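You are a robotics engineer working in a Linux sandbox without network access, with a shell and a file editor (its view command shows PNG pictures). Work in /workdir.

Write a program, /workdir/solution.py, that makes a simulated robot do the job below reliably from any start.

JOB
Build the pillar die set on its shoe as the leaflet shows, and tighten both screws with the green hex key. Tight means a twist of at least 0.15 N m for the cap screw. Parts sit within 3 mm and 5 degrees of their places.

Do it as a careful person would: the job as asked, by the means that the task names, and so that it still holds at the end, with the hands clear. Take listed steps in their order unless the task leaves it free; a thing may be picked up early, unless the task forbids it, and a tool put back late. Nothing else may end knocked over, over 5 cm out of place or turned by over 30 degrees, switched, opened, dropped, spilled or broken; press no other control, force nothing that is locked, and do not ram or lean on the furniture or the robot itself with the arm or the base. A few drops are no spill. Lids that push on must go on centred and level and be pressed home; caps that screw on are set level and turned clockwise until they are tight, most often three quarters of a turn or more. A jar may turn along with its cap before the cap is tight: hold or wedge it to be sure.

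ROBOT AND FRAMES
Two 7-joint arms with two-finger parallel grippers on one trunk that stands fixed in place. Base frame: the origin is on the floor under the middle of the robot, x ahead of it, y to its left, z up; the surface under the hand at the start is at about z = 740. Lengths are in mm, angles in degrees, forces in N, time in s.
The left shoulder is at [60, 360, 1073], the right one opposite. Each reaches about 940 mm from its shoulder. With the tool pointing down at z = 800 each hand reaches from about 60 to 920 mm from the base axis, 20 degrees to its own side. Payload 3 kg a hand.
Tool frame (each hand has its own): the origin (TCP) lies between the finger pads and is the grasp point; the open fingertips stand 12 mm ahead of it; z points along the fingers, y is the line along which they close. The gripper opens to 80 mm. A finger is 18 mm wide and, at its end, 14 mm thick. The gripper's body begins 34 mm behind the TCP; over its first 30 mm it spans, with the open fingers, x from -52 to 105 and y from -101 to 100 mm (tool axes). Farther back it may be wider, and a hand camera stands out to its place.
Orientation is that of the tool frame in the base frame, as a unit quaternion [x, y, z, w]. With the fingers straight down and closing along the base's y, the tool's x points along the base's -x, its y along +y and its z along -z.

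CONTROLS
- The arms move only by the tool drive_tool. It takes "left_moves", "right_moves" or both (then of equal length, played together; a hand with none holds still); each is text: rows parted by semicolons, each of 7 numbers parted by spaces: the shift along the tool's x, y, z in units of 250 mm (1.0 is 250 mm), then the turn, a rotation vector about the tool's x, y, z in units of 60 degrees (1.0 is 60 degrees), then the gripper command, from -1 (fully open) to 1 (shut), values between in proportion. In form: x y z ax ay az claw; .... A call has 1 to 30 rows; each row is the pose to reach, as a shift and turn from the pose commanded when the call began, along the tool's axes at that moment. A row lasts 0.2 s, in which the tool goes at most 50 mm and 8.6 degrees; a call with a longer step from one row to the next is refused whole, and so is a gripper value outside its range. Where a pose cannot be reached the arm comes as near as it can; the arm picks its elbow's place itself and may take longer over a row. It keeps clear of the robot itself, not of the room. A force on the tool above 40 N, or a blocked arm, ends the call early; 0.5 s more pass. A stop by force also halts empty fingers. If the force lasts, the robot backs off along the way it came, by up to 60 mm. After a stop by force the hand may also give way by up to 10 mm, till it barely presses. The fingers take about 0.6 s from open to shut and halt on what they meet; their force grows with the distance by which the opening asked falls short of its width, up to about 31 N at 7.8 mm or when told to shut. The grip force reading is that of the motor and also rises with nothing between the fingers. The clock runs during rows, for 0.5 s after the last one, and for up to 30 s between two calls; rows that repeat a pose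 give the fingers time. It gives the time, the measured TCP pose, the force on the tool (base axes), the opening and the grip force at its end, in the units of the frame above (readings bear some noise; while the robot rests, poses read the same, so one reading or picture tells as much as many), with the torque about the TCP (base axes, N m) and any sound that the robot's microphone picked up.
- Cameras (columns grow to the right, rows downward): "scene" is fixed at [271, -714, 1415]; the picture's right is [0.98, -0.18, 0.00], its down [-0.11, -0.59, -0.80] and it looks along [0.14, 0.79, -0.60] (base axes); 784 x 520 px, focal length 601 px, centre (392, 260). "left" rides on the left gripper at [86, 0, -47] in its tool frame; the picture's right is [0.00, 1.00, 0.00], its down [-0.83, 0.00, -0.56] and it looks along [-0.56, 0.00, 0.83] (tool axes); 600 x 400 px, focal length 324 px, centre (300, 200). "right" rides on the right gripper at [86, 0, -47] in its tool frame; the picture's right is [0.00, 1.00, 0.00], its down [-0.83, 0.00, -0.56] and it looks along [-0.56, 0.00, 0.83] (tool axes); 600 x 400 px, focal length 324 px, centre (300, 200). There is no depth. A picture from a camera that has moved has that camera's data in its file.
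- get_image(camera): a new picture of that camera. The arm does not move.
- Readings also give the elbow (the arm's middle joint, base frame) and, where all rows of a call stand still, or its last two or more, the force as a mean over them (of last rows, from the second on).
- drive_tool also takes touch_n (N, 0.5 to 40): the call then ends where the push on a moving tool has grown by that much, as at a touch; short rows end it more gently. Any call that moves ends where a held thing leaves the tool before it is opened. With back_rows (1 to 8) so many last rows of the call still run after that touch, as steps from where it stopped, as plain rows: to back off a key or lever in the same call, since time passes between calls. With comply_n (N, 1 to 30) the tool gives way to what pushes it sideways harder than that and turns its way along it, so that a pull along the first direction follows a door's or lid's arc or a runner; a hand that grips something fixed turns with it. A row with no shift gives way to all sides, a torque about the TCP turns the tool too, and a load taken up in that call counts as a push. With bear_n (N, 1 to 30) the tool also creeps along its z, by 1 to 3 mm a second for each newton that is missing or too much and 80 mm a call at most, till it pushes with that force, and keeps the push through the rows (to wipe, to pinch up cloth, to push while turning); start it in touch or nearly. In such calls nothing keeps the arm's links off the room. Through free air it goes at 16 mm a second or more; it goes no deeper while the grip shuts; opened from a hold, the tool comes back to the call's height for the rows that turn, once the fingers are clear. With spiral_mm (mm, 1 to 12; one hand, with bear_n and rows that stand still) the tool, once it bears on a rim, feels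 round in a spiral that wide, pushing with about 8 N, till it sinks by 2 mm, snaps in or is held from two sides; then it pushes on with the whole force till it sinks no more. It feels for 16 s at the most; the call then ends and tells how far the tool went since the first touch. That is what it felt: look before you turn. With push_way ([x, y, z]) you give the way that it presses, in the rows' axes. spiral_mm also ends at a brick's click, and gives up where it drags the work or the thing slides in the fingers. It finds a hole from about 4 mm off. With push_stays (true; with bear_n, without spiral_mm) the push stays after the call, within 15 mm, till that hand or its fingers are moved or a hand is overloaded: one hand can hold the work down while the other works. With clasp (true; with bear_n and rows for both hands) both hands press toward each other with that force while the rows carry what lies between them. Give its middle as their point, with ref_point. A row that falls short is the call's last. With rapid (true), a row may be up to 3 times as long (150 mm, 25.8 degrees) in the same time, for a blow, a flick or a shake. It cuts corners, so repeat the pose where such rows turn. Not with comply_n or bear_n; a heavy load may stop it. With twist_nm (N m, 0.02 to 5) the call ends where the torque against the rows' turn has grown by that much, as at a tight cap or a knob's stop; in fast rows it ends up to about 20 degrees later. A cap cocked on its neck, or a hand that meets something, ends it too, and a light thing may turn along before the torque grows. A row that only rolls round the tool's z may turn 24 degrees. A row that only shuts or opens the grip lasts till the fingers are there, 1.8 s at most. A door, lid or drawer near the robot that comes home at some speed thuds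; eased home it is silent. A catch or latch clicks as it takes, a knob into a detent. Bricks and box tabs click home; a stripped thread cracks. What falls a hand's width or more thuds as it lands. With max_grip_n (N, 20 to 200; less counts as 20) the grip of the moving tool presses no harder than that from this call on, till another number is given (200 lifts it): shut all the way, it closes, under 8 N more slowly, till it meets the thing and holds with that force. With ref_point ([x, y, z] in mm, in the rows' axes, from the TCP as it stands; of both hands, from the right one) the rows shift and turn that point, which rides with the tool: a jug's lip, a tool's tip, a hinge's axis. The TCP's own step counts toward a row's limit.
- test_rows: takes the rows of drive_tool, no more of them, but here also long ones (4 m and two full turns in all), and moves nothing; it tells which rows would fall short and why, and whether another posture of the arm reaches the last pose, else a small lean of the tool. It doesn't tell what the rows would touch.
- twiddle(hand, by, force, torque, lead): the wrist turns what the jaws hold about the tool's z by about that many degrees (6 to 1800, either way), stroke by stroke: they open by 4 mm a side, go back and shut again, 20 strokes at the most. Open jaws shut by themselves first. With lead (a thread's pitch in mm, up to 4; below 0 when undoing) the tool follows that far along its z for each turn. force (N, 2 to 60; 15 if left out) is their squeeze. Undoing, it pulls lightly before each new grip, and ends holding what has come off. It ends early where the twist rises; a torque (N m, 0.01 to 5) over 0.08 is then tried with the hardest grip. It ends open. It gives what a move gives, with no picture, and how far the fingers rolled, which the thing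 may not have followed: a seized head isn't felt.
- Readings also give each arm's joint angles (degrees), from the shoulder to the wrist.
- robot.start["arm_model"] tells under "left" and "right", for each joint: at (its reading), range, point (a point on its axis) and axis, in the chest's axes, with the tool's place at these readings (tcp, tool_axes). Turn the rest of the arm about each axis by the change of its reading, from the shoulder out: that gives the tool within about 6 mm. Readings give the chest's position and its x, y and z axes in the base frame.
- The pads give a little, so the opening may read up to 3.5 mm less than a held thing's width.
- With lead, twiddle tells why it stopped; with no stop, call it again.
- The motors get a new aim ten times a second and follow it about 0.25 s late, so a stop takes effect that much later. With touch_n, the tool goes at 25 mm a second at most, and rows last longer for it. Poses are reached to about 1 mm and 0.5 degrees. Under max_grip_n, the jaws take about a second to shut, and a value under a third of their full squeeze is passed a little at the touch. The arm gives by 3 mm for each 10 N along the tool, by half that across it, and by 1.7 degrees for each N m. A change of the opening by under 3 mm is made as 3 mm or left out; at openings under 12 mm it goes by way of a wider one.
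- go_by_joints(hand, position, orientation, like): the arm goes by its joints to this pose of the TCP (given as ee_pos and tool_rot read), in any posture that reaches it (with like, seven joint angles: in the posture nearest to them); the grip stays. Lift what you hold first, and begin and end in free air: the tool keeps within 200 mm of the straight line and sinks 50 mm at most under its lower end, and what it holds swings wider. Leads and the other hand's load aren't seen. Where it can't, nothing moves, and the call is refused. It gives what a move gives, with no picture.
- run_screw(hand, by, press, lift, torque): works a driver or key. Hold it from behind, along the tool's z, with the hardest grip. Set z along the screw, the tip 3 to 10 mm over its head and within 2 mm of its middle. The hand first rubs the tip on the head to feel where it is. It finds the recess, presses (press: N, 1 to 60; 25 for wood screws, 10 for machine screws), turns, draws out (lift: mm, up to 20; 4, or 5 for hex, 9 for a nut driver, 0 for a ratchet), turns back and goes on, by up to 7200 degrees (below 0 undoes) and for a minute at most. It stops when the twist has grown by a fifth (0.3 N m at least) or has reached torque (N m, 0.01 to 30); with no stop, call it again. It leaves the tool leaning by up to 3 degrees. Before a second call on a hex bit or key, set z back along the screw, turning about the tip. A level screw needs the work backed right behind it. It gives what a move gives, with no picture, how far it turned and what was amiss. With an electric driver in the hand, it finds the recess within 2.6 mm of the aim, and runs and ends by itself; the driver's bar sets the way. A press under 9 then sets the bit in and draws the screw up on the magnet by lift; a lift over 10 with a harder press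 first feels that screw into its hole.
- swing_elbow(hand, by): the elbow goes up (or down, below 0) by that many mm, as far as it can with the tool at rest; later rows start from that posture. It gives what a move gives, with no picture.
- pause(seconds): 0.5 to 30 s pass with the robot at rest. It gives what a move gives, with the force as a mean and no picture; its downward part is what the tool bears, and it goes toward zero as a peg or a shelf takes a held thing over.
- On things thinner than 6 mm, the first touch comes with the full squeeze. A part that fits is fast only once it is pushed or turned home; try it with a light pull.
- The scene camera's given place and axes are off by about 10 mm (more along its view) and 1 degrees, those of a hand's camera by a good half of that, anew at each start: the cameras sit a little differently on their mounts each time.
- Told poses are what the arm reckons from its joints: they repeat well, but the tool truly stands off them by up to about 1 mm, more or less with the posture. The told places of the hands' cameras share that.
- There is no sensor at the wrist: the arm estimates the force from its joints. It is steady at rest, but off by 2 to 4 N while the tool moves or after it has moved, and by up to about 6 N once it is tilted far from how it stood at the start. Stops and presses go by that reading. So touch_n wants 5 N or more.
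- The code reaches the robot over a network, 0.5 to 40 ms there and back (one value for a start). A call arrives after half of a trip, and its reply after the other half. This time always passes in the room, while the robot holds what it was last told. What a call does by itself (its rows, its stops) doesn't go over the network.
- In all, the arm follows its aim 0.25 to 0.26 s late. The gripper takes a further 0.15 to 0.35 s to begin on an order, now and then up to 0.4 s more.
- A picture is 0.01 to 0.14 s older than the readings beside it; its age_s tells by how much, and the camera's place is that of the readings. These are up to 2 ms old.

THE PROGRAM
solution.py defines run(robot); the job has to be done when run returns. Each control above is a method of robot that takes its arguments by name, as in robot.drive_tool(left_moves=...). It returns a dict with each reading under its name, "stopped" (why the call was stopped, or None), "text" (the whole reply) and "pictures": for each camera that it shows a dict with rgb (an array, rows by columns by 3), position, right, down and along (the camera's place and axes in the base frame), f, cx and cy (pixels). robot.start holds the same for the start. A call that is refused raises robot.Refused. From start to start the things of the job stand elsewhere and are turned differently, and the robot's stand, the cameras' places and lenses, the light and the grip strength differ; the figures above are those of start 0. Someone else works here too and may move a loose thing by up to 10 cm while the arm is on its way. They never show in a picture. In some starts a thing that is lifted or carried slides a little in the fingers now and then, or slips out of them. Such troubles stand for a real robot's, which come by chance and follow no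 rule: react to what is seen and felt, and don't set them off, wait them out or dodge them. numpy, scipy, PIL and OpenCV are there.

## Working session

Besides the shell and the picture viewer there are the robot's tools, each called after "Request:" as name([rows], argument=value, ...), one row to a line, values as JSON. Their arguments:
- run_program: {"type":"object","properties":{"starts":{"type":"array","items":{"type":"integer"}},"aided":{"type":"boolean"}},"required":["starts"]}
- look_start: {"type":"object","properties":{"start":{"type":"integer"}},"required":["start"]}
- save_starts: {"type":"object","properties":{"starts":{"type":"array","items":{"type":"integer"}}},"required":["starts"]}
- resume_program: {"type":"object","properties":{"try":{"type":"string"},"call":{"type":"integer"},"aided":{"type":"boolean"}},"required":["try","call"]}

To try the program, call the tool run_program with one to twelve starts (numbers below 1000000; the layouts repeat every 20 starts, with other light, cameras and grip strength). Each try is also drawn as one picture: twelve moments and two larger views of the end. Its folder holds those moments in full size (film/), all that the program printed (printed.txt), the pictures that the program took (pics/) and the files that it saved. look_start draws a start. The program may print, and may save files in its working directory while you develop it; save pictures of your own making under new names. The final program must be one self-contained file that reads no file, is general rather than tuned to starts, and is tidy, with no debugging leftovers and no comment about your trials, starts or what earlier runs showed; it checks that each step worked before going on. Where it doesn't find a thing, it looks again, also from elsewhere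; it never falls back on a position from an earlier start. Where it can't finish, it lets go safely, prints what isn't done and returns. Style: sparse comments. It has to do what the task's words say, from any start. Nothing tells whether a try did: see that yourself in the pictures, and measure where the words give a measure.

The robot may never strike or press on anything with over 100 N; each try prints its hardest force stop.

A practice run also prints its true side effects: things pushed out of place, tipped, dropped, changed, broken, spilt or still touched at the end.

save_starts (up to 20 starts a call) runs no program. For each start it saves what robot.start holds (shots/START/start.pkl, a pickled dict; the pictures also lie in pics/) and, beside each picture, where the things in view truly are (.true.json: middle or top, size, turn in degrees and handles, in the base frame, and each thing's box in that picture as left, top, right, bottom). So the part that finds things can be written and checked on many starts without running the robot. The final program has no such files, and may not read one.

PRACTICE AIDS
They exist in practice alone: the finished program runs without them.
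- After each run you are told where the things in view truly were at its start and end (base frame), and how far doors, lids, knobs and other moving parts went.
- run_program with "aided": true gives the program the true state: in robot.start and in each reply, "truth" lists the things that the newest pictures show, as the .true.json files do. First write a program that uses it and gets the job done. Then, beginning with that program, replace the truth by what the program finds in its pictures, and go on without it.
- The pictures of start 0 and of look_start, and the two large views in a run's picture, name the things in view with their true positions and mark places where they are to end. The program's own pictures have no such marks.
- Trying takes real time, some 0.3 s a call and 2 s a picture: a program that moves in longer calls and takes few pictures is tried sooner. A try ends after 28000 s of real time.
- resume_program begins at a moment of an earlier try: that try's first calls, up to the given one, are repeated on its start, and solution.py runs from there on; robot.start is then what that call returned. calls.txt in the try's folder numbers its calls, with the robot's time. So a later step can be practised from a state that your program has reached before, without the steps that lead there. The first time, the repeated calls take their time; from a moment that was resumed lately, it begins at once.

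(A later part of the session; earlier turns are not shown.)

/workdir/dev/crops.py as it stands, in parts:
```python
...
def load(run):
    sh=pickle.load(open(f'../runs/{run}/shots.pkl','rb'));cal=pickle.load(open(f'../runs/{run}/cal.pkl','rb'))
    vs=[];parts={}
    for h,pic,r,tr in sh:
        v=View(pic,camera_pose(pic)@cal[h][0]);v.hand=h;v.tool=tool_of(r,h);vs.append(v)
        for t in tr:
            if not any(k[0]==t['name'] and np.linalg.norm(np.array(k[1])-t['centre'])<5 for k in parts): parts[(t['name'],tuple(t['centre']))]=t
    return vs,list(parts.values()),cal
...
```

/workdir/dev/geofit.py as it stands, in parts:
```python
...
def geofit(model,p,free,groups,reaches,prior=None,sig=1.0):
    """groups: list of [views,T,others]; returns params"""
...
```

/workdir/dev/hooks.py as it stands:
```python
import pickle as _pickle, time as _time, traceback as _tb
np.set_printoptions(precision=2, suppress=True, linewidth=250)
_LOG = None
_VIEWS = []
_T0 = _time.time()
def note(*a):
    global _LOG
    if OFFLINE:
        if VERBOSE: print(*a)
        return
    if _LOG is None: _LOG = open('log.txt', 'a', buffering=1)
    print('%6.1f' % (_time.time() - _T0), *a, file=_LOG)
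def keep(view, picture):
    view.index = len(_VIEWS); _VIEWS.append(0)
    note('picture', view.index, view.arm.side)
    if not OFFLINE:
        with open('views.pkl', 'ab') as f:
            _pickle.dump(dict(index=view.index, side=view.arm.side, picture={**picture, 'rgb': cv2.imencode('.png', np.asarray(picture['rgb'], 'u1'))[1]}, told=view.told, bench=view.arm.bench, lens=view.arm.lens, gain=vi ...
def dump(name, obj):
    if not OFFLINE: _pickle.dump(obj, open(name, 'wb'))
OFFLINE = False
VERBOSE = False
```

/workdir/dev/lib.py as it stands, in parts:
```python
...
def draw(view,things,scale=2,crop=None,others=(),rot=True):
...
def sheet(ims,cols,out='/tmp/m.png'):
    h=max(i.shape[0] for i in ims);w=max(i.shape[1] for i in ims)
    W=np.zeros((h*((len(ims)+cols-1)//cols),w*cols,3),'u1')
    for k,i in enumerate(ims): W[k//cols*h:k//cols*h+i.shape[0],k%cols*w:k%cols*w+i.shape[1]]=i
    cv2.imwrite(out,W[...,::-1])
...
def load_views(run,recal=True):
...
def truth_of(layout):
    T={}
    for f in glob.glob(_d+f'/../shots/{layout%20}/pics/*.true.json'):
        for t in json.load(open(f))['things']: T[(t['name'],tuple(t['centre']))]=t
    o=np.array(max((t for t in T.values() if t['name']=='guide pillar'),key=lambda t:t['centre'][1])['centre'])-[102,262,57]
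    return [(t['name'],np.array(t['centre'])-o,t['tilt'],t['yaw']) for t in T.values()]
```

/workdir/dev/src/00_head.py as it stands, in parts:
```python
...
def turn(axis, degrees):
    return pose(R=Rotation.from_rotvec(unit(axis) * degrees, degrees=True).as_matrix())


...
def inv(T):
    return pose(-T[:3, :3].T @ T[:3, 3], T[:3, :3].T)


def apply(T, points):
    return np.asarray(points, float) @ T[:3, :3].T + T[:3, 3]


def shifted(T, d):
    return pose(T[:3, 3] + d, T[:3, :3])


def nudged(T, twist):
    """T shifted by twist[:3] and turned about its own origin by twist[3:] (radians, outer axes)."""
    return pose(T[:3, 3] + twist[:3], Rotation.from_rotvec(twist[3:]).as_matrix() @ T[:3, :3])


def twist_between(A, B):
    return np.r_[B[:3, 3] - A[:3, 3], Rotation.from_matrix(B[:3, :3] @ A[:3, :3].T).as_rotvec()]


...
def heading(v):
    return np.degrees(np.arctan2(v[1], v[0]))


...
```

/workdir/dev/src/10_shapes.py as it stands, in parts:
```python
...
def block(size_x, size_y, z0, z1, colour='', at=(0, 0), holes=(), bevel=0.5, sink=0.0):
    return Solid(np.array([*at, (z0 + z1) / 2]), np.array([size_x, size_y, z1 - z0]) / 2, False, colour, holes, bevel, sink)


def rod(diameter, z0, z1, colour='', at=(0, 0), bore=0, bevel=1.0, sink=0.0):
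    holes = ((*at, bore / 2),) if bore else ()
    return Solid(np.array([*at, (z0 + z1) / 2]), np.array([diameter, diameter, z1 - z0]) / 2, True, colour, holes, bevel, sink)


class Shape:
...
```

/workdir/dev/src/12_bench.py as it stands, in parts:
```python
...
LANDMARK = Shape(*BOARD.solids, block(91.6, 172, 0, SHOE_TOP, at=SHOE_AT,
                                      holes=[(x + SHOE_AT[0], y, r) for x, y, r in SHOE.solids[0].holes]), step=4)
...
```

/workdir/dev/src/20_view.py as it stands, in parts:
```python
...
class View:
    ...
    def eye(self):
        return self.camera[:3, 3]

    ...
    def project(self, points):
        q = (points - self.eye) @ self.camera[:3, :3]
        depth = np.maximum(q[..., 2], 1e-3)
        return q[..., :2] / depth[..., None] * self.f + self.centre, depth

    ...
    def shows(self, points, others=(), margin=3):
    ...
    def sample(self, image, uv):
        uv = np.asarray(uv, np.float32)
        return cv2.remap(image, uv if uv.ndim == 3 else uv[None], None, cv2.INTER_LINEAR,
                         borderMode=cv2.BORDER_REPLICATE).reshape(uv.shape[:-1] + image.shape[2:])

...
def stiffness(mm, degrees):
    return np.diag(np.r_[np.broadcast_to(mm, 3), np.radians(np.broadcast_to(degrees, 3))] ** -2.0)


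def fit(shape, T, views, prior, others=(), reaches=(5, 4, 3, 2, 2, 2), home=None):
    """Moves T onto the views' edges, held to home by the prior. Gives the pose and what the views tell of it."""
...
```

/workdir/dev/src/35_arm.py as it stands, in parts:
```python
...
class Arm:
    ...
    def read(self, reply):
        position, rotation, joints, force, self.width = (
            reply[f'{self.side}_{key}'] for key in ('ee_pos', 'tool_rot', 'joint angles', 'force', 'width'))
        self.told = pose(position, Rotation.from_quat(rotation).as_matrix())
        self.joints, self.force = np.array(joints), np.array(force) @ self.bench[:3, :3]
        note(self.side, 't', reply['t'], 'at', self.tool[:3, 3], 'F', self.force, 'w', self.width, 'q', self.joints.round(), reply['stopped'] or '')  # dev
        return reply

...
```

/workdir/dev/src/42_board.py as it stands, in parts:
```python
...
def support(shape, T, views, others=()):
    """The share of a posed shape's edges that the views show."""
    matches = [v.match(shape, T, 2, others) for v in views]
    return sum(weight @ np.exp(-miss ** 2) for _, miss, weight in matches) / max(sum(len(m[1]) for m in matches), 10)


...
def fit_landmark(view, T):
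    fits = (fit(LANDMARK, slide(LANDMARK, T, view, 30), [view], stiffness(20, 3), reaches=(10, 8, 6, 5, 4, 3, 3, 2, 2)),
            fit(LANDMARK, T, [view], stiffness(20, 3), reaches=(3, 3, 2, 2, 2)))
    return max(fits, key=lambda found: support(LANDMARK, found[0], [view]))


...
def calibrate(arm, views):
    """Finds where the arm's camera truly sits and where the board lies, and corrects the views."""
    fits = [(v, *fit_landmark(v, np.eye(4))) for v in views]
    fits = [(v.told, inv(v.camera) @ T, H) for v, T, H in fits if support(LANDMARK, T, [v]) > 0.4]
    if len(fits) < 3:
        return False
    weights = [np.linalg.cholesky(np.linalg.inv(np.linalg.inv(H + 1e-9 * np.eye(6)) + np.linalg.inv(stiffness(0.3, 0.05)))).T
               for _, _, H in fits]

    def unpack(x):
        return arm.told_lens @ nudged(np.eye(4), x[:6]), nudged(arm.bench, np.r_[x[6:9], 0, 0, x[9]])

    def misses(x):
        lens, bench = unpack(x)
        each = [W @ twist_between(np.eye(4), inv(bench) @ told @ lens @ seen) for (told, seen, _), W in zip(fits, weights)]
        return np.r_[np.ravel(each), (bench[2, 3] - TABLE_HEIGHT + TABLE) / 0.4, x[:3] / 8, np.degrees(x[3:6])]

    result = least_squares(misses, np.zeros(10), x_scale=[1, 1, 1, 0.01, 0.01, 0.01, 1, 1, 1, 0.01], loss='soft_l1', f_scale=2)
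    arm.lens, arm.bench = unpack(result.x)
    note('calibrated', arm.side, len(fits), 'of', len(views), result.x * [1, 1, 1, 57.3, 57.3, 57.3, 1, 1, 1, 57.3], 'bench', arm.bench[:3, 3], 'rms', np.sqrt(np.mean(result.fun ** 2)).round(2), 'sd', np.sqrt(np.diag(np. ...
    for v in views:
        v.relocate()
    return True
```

View /tmp/m.png

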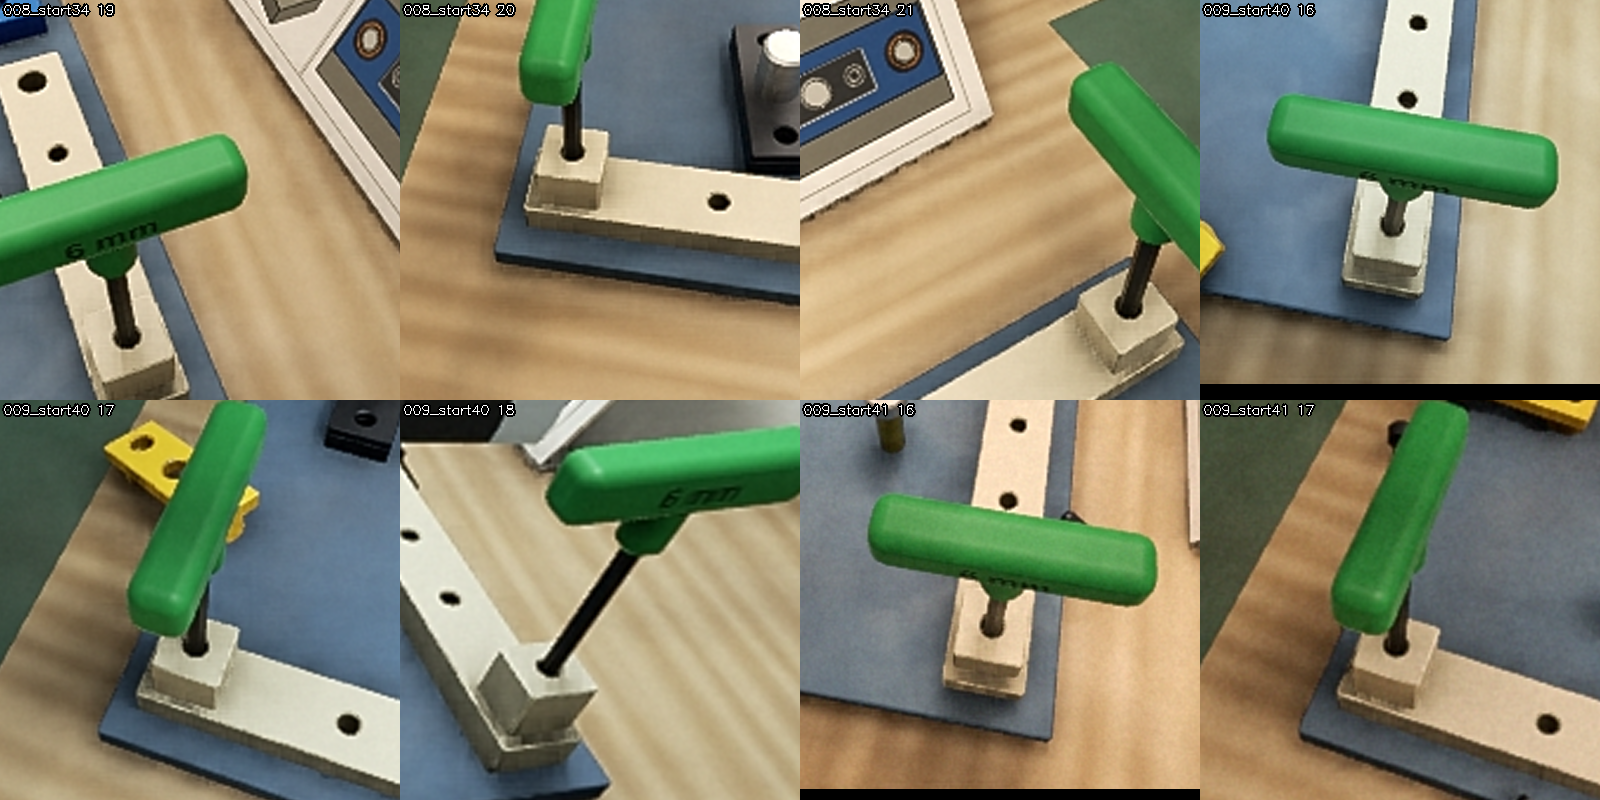

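```bash
cd /workdir/dev; python3 - <<'E'
from geofit import *
def key(p):
    g=type('G',(),p);return Shape(block(g.w,g.l,g.top-g.h,g.top,bevel=abs(g.b)),rod(g.d,g.top-g.h-g.k,g.top-g.h),rod(6.4,35,g.top-g.h-g.k,bevel=0.1),step=2)
groups=[]
for run in sorted(glob.glob('../runs/009*'))[:7]:
    vs=load_views(os.path.basename(run))
    groups.append([[v for v in vs[15:]],shifted(turn(Z,90),[102,-262,0]),()])
p=dict(w=18,l=80,top=128,h=20,b=4,d=15,k=14)
p=geofit(key,p,list(p),groups,(8,6,5,4,3,3,2,2,2),prior=stiffness([1,1,.01],1),sig=2)
print([ (g[1][:3,3].round(1),round(heading(g[1][:3,0]),1)) for g in groups])
M=key(p);ims=[]
for vs,T,_ in groups[:2]:
    for v in vs:
        c=np.array([102,-262,85.]);uv,d=v.project(c);rp=62*v.f/d;ims.append(cv2.resize(draw(v,[(M,T)],200/rp,(uv,rp)),(400,400)))
sheet(ims,4)
for run in('009_start55','009_start50'):
  for v in load_views(run)[10:]:
    T,H=fit(LANDMARK,np.eye(4),[v],stiffness(.6,.1),reaches=(3,2,2,2))
    T2,_=fit_landmark(v,np.eye(4))
    print(v.index,twist_between(np.eye(4),T)*[1,1,1,57.3,57.3,57.3],'%.2f'%support(LANDMARK,T,[v]),'|',twist_between(np.eye(4),T2)*[1,1,1,57.3,57.3,57.3],'%.2f'%support(LANDMARK,T2,[v]))
E
grep 'travel right' ../runs/009_start55/log.txt | cut -c1-150
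```

```text
med res 0.5033109892330171 {'w': 14.26, 'l': 70.11, 'top': 123.6, 'h': 22.94, 'b': 2.0, 'd': 13.69, 'k': 13.64}
[(array([ 101.7, -263.1,   -0. ]), np.float64(91.2)), (array([ 102.3, -262.9,   -0. ]), np.float64(91.2)), (array([ 102. , -261.2,   -0. ]), np.float64(89.9)), (array([ 101.6, -261.6,   -0. ]), np.float64(90.4)), (array([ 100.6, -262.3,   -0. ]), np.float64(90.3)), (array([ 101.2, -261.8,   -0. ]), np.float64(90.1)), (array([ 102.2, -261.9,   -0. ]), np.float64(90.2))]
10 [-0.5   0.24 -0.42  0.25  0.04  0.09] 0.77 | [-0.49  0.23 -0.4   0.32  0.05  0.1 ] 0.78
11 [ 0.02 -0.87  0.44  0.3  -0.21 -0.05] 0.64 | [-0.19 -0.95  0.56  0.36 -0.46 -0.07] 0.65
12 [-0.62 -0.31 -0.66  0.5   0.06  0.03] 0.78 | [-0.55 -0.42 -0.54  0.63  0.07 -0.01] 0.79
13 [-0.17 -0.21 -0.34  0.38 -0.15  0.09] 0.57 | [-0.26 -0.28 -0.47  0.58 -0.21  0.01] 0.59
14 [-0.63 -0.3  -0.38  0.28  0.09  0.01] 0.65 | [-0.64 -0.3  -0.1   0.43  0.32  0.04] 0.67
15 [0.63 0.59 0.58 0.2  0.07 0.05] 0.64 | [0.57 0.25 1.22 0.52 0.24 0.13] 0.67
16 [ 0.63  0.3   0.12  0.27 -0.15 -0.02] 0.66 | [ 0.62  0.27  0.51  0.38 -0.33 -0.04] 0.67
17 [ 0.6  -0.37  0.61  0.15  0.02  0.01] 0.53 | [ 0.59 -0.36  0.87  0.24  0.13  0.04] 0.53
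18 [ 0.09  0.95  1.23  0.09 -0.06 -0.16] 0.52 | [ 0.02  0.93  2.22  0.6  -0.53 -0.14] 0.57
10 [ 0.18 -0.25  0.41 -0.13 -0.    0.03] 0.77 | [ 0.19 -0.22  0.45 -0.16  0.01  0.03] 0.77
11 [-0.11 -0.14 -0.16 -0.13  0.01 -0.  ] 0.74 | [-0.11 -0.16 -0.12 -0.16  0.03 -0.01] 0.74
12 [ 0.39  0.06  0.17 -0.1  -0.01  0.  ] 0.83 | [ 0.38  0.09  0.15 -0.13  0.    0.01] 0.83
13 [ 0.09 -0.14  0.1  -0.09  0.    0.01] 0.70 | [ 0.13 -0.19  0.19 -0.13 -0.02  0.02] 0.70
14 [-0.1  -0.28  0.11 -0.08  0.01  0.03] 0.75 | [-0.09 -0.28  0.09 -0.13  0.02  0.02] 0.75
15 [-0.04  0.16 -0.05 -0.05 -0.07  0.05] 0.65 | [-0.03  0.18 -0.07 -0.04 -0.19  0.03] 0.65
16 [-0.32 -0.19 -0.3  -0.05  0.01  0.03] 0.67 | [-0.32 -0.19 -0.34 -0.06  0.01  0.03] 0.67
17 [-0.42  0.41 -0.19  0.03  0.05 -0.05] 0.61 | [-0.59  0.53 -0.39  0.07  0.13 -0.08] 0.62
18 [-0.5   1.21 -0.74 -0.01  0.02  0.04] 0.54 | [-0.18  1.62 -1.07  0.08 -0.17  0.06] 0.54
   0.7 travel right [ 400. -560.  328.] level 260.0 328.0 spacing 264.0 [-19. -28. -10. 145.  -5.  63. -26.]
 123.9 travel right [ 25.46  -1.76 215.45] level 328.0 215.0 spacing 407.0 [22. 28.  8. 93. 11. 87. 26.]
 134.5 travel right [  5.42 -77.29 203.02] level 216.0 203.0 spacing 408.0 [ 16.   4.  13. 132.  -1.  44. -71.]
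 145.1 travel right [ 28.06  34.24 212.11] level 203.0 212.0 spacing 374.0 [  23.   13.   14.  122.   -4.   38. -181.]
 155.6 travel right [ 89.17 -34.22 190.18] level 213.0 190.0 spacing 371.0 [  22.   22.    6.  107.    4.   56. -136.]
 163.5 travel right [-28.4   13.14 217.26] level 190.0 217.0 spacing 391.0 [ 20.   9.  15. 124.  16.  54.  64.]
 178.5 travel right [ -59.5  -163.62  240.6 ] level 218.0 241.0 spacing 392.0 [ 13.  -5.  -1. 136.  26.  72.  39.]
 185.7 travel right [  84.06 -238.41  225.98] level 241.0 226.0 spacing 540.0 [ 13.   5.  -4. 127.   0.  48. -91.]
 198.0 travel right [  -9.54 -336.38  225.98] level 226.0 226.0 spacing 546.0 [  0. -11.  -2. 146.  -1.  45. -41.]
 205.2 travel right [-116.51 -278.49  242.29] level 226.0 242.0 spacing 532.0 [  1. -23.   6. 152.   4.  67.   4.]
```

View /tmp/m.png

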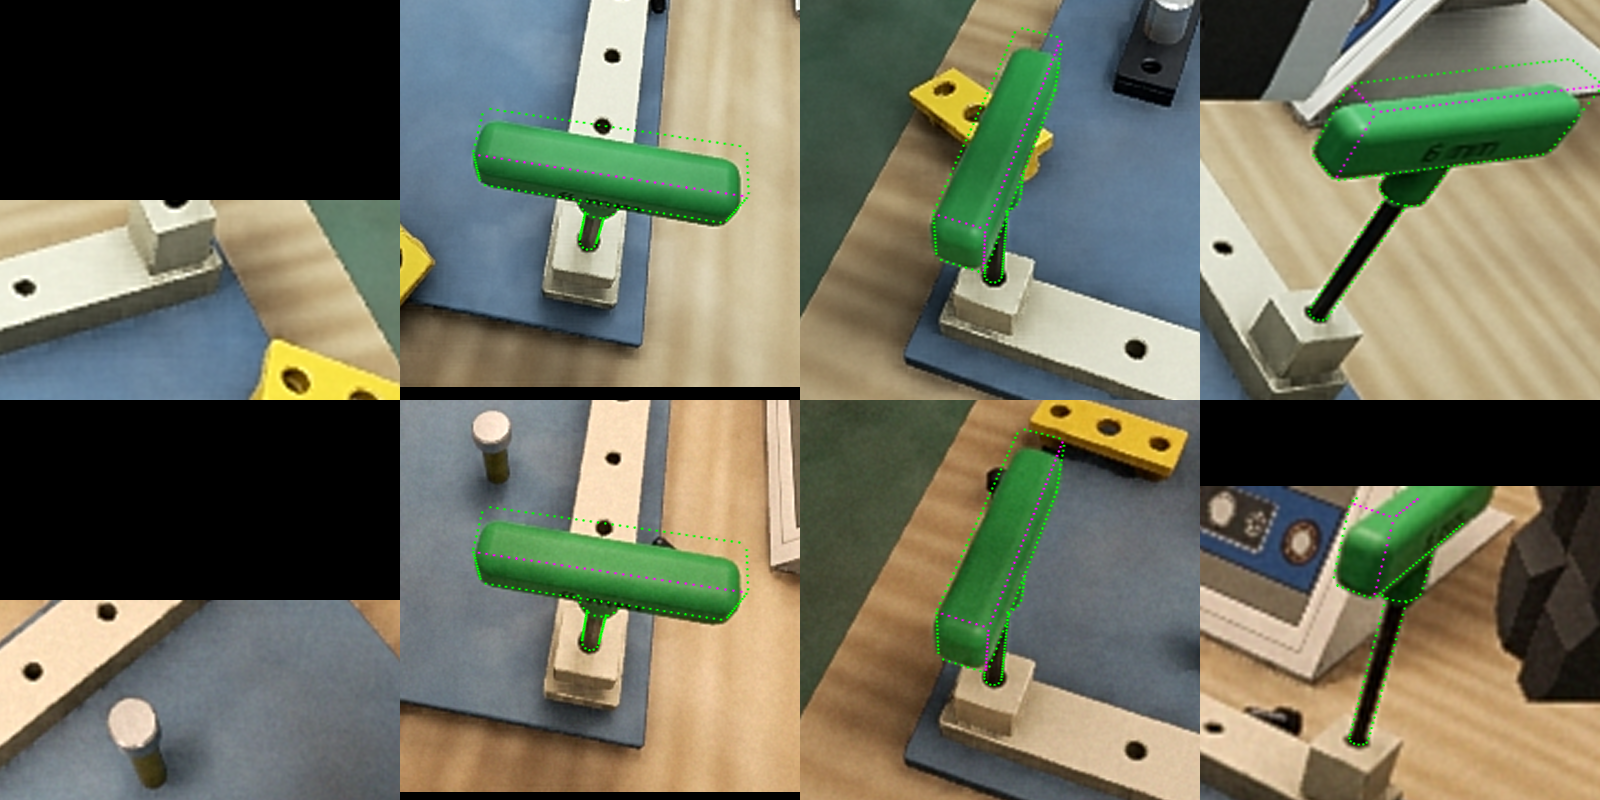

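```bash
cd /workdir/dev; python3 - <<'E'
p='src/42_board.py';s=open(p).read()
s=s.replace("nudged(arm.bench, np.r_[x[6:9], 0, 0, x[9]])","nudged(arm.bench, x[6:])")
s=s.replace("x[:3] / 8, np.degrees(x[3:6])]","np.degrees(bench[:2, 2]) / 0.3,\n                     x[:3] / 8, np.degrees(x[3:6])]")
s=s.replace("np.zeros(10), x_scale=[1, 1, 1, 0.01, 0.01, 0.01, 1, 1, 1, 0.01]","np.zeros(12), x_scale=np.repeat([1, 0.01, 1, 0.01], 3)")
s=s.replace("result.x * [1, 1, 1, 57.3, 57.3, 57.3, 1, 1, 1, 57.3], 'bench', arm.bench[:3, 3],","result.x[:6] * [1, 1, 1, 57.3, 57.3, 57.3], 'bench', arm.bench[:3, 3], Rotation.from_matrix(arm.bench[:3, :3]).as_rotvec(degrees=True),")
s=s.replace(", 'sd', np.sqrt(np.diag(np.linalg.inv(result.jac.T @ result.jac)))[[0, 1, 2, 6, 7, 8]])",")")
open(p,'w').write(s)
E
cat > recal.py <<'E'
from lib import *
import lib
for run in sorted(glob.glob('../runs/009*')):
    run=os.path.basename(run)
    vs=load_views(run);raw=[];cal={}
    with open(f'../runs/{run}/views.pkl','rb') as f:
        for _ in vs: raw.append(pickle.load(f))
    for side in('left','right'):
        L=[v for v in vs[1:] if v.arm.side==side];a=L[0].arm;a.told_lens=raw[L[0].index]['lens']
        lib.VERBOSE=False;calibrate(a,L);lib.VERBOSE=True;calibrate(a,L);cal[side]=(a.lens,a.bench)
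    pickle.dump(cal,open(f'../runs/{run}/cal.pkl','wb'))
E
python3 recal.py | cut -c10-; python3 - <<'E'
from geofit import *
def key(p):
    g=type('G',(),p);return Shape(block(g.w,g.l,g.top-g.h,g.top,bevel=abs(g.b)),rod(g.d,g.top-g.h-g.k,g.top-g.h),rod(6.4,35,g.top-g.h-g.k,bevel=0.1),step=2)
groups=[]
for run in sorted(glob.glob('../runs/009*'))[:7]:
    vs=load_views(os.path.basename(run))
    groups.append([[v for v in vs[15:]],shifted(turn(Z,90),[102,-262,0]),()])
p=dict(w=15,l=70,top=117,h=16,b=3,d=14,k=14)
p=geofit(key,p,list(p),groups,(4,3,3,2,2,2),prior=stiffness([1,1,.01],1),sig=2)
E
```

```text
d left 9 of 9 [-3.46  1.17 -0.5   0.16 -0.42 -0.47] bench [503.89   9.64 752.08] [-0.03 -0.02  0.05] rms 0.74
d right 9 of 9 [-3.4  -3.86  2.83  0.25 -0.4  -0.3 ] bench [504.49   8.97 752.03] [ 0.02  0.01 -0.04] rms 0.65
d left 9 of 9 [ 7.35  3.65 -0.91  0.21  0.46  0.18] bench [554.69  58.44 752.35] [-0.11  0.03  0.03] rms 0.82
d right 9 of 9 [ 1.14 -4.88  2.61  0.1  -0.42 -0.18] bench [554.5   58.87 751.82] [-0.04  0.04 -0.  ] rms 0.51
d left 9 of 9 [-2.14  1.59 -7.57 -0.53 -0.3   0.23] bench [604.83   8.24 751.93] [-0.04  0.09  0.01] rms 1.12
d right 9 of 9 [ 0.55 -1.2  -2.15  0.06  0.45 -0.05] bench [605.56   8.51 751.69] [-0.01  0.16 -0.02] rms 0.82
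d left 9 of 9 [-1.38 -1.71 -8.49  0.36 -0.04  0.3 ] bench [455.41 -38.64 752.87] [0.2  0.14 0.  ] rms 1.51
d right 9 of 9 [-0.59  1.5   0.63 -0.58 -0.13 -0.26] bench [456.27 -39.15 752.04] [0.19 0.09 0.02] rms 0.89
d left 9 of 9 [-3.03 -2.8  -2.15 -0.06 -0.43  0.04] bench [456.21   8.91 752.2 ] [ 0.01 -0.16 -0.03] rms 1.09
d right 9 of 9 [-2.22  0.17  3.07  0.    0.53 -0.39] bench [455.18   9.73 751.79] [ 0.17 -0.03  0.06] rms 1.49
d left 9 of 9 [-0.87 -1.24 -8.41 -0.37 -0.38  0.41] bench [554.63   9.3  752.08] [-0.13 -0.11  0.04] rms 1.36
d right 9 of 9 [ 0.42  4.24  4.64 -0.29  0.21 -0.2 ] bench [554.38   8.12 751.82] [-0.11  0.02 -0.05] rms 0.86
d left 9 of 9 [ 1.31 -1.61  7.7  -0.3   0.49  0.05] bench [ 452.88 -140.92  752.29] [ 0.02  0.12 -0.06] rms 0.95
d right 9 of 9 [-0.89  0.02  1.33 -0.62 -0.06 -0.58] bench [ 453.7  -140.86  751.64] [0.07 0.08 0.13] rms 0.81
d left 9 of 9 [ -0.29  -1.79 -10.02   0.17   0.01   0.24] bench [506.14 -38.94 751.94] [ 0.05 -0.04  0.02] rms 0.83
d right 9 of 9 [-3.14 -4.23  5.68  0.03 -0.05 -0.41] bench [507.58 -36.33 752.2 ] [ 0.48 -0.07  0.16] rms 1.8
d left 9 of 9 [-5.6   0.05  1.6  -0.11 -0.04 -0.14] bench [506.88  59.2  751.9 ] [-0.12 -0.17  0.07] rms 0.84
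d right 9 of 9 [-0.98 -4.85 -4.93  0.15 -0.35  0.1 ] bench [506.14  59.05 751.79] [-0.04 -0.06  0.15] rms 1.39
d left 9 of 9 [  4.92   0.57 -16.05  -0.09   0.35   0.07] bench [553.78  10.78 751.96] [-0.07 -0.13  0.07] rms 1.43
d right 9 of 9 [ 3.25 -1.59  0.58  0.67 -0.05 -0.25] bench [554.13   9.75 751.67] [-0.05 -0.11  0.01] rms 0.63
med res 0.3987390743293454 {'w': 15.51, 'l': 71.01, 'top': 116.56, 'h': 16.25, 'b': 3.84, 'd': 13.8, 'k': 13.43}
```

```bash
cd /workdir/dev; python3 - <<'E'
from lib import *
S={'urethane spring':('red',Shape(rod(29.7,-25,25,bore=17))),'guide bush':('bronze',Shape(rod(30.2,-15,-10),rod(23.4,-10,15))),'die button':('steel',Shape(rod(21.2,-10,10))),
'headed punch':('gold',Shape(rod(11.5,-22,8))),'stripper bridge':('yellow',Shape(block(28,76,2,9))),'blue top plate':('blue',Shape(block(52,168,-7,7))),'die plate':('black',Shape(block(51,77,-6,6))),'shank plate':('black2',Shape(block(29,76,-19,-5)))}
rng=np.random.default_rng(0);D={}
for run in sorted(glob.glob('../runs/009*')):
    run=os.path.basename(run);vs=load_views(run)[1:];tr=truth_of(int(run[-2:]))
    for side in('left','right'):
        L=[v for v in vs if v.arm.side==side]
        def samp(P):
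            return np.vstack([v.sample(v.rgb,v.project(P[v.shows(P)])[0]) if v.shows(P).sum()>1 else np.zeros((0,3)) for v in L])
        B=samp(np.c_[rng.uniform(-120,60,300),rng.uniform(100,280,300)*rng.choice([-1,1],300),np.zeros(300)]);ref=np.median(B,0)
        print(run[-2:],side[0],ref,end=' | ')
        add=lambda k,c:D.setdefault(k,[]).append(c/ref*[90,115,140])
        add('board',B[::4]);add('wood',samp(np.c_[rng.uniform(-175,-140,100),rng.uniform(-330,330,100),np.zeros(100)-12]))
        add('rack',samp(np.c_[rng.uniform(90,114,40),rng.uniform(-240,-135,40),np.zeros(40)+14]))
        add('shoe',samp(np.c_[rng.uniform(-65,-40,40),rng.uniform(-80,80,40),np.zeros(40)+22]))
        add('green',samp(np.c_[rng.uniform(75,130,30),rng.uniform(-264,-260,30),np.zeros(30)+110]))
        for n,c,tilt,yaw in tr:
            if n in S and tilt==0:
                k,sh=S[n];s=sh.solids[-1];q=rng.uniform(-.65,.65,(40,3))*s.half+s.centre
                add(k,samp(apply(shifted(turn(Z,yaw+90),c),q)))
W=np.full((800,1600,3),255,'u1')
col=dict(board=(90,140,200),wood=(200,170,120),rack=(255,200,255),shoe=(170,170,170),green=(0,200,0),red=(255,0,0),bronze=(200,90,0),steel=(0,220,220),gold=(120,130,0),yellow=(255,230,0),blue=(0,0,255),black=(0,0,0),black2=(70,0,90))
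for k in col:
    c=np.vstack(D[k]);c=c[rng.choice(len(c),1500)];l=np.log(c+10);a=l[:,0]-l[:,1];b=l[:,1]-l[:,2];m=l.mean(1)
    print(k,np.percentile(a,[10,50,90]),np.percentile(b,[10,50,90]),np.percentile(m,[10,50,90]),np.median(c,0).round())
    for x,y,z in zip(a,b,m):
        cv2.circle(W,(int(350+x*220),int(600-y*220)),1,col[k],-1);cv2.circle(W,(int(1100+(x+y)*130),int(780-(z-2.3)*220)),1,col[k],-1)
sheet([W],1)
E
```

```text
40 l [ 92.06 112.2  128.38] | 40 r [101.69 126.04 148.36] | 41 l [122.   137.81 150.44] | 41 r [107.95 113.84 116.94] | 43 l [118.99 129.55 141.57] | 43 r [132.92 150.16 164.5 ] | 46 l [106.28 123.79 140.15] | 46 r [ 95.42 116.46 135.09] | 48 l [ 91.05 105.41 123.  ] | 48 r [ 84.    97.   110.76] | 50 l [ 83.09  99.88 113.41] | 50 r [ 91.78 115.67 133.11] | 53 l [ 88.   111.53 138.27] | 53 r [ 91.92 114.22 145.87] | 55 l [110.88 134.94 160.24] | 55 r [105.75 140.23 174.05] | 56 l [105.82 122.82 139.77] | 56 r [ 89.54 104.   117.  ] | 59 l [ 96.63 121.39 148.6 ] | 59 r [ 79.09  99.28 123.32] | board [-0.26 -0.23 -0.08] [-0.21 -0.19 -0.09] [4.2  4.82 4.98] [ 90. 115. 140.]
wood [-0.02  0.07  0.14] [0.1  0.21 0.29] [4.37 5.02 5.2 ] [159. 150. 120.]
rack [-0.08 -0.03 -0.01] [-0.01  0.05  0.09] [5.2  5.36 5.45] [201. 208. 199.]
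shoe [-0.09 -0.05 -0.03] [-0.04  0.    0.03] [4.82 5.19 5.45] [162. 171. 173.]
green [-1.06 -0.88 -0.63] [0.39 0.54 0.65] [4.32 4.62 4.83] [ 59. 150.  86.]
red [0.75 1.2  1.38] [-0.02  0.11  0.23] [3.35 3.69 4.63] [84. 18. 14.]
bronze [0.1  0.35 0.53] [0.15 0.63 0.94] [2.86 3.9  4.97] [74. 46. 16.]
steel [-0.28 -0.08 -0.04] [-0.27 -0.08 -0.03] [2.87 4.14 5.28] [46. 52. 61.]
gold [-0.07  0.04  0.31] [0.05 0.83 1.12] [3.6  3.91 4.49] [57. 55. 18.]
yellow [-0.05 -0.    0.18] [0.5  0.91 1.28] [3.92 4.94 5.09] [173. 178.  65.]
blue [-0.82 -0.75 -0.61] [-0.63 -0.48 -0.3 ] [3.94 4.79 5.1 ] [ 52. 122. 201.]
black [-0.2  -0.08 -0.04] [-0.19 -0.09 -0.06] [2.78 4.3  4.77] [56. 64. 71.]
black2 [-0.12 -0.07 -0.04] [-0.13 -0.08 -0.02] [3.52 4.06 4.73] [44. 48. 53.]
```

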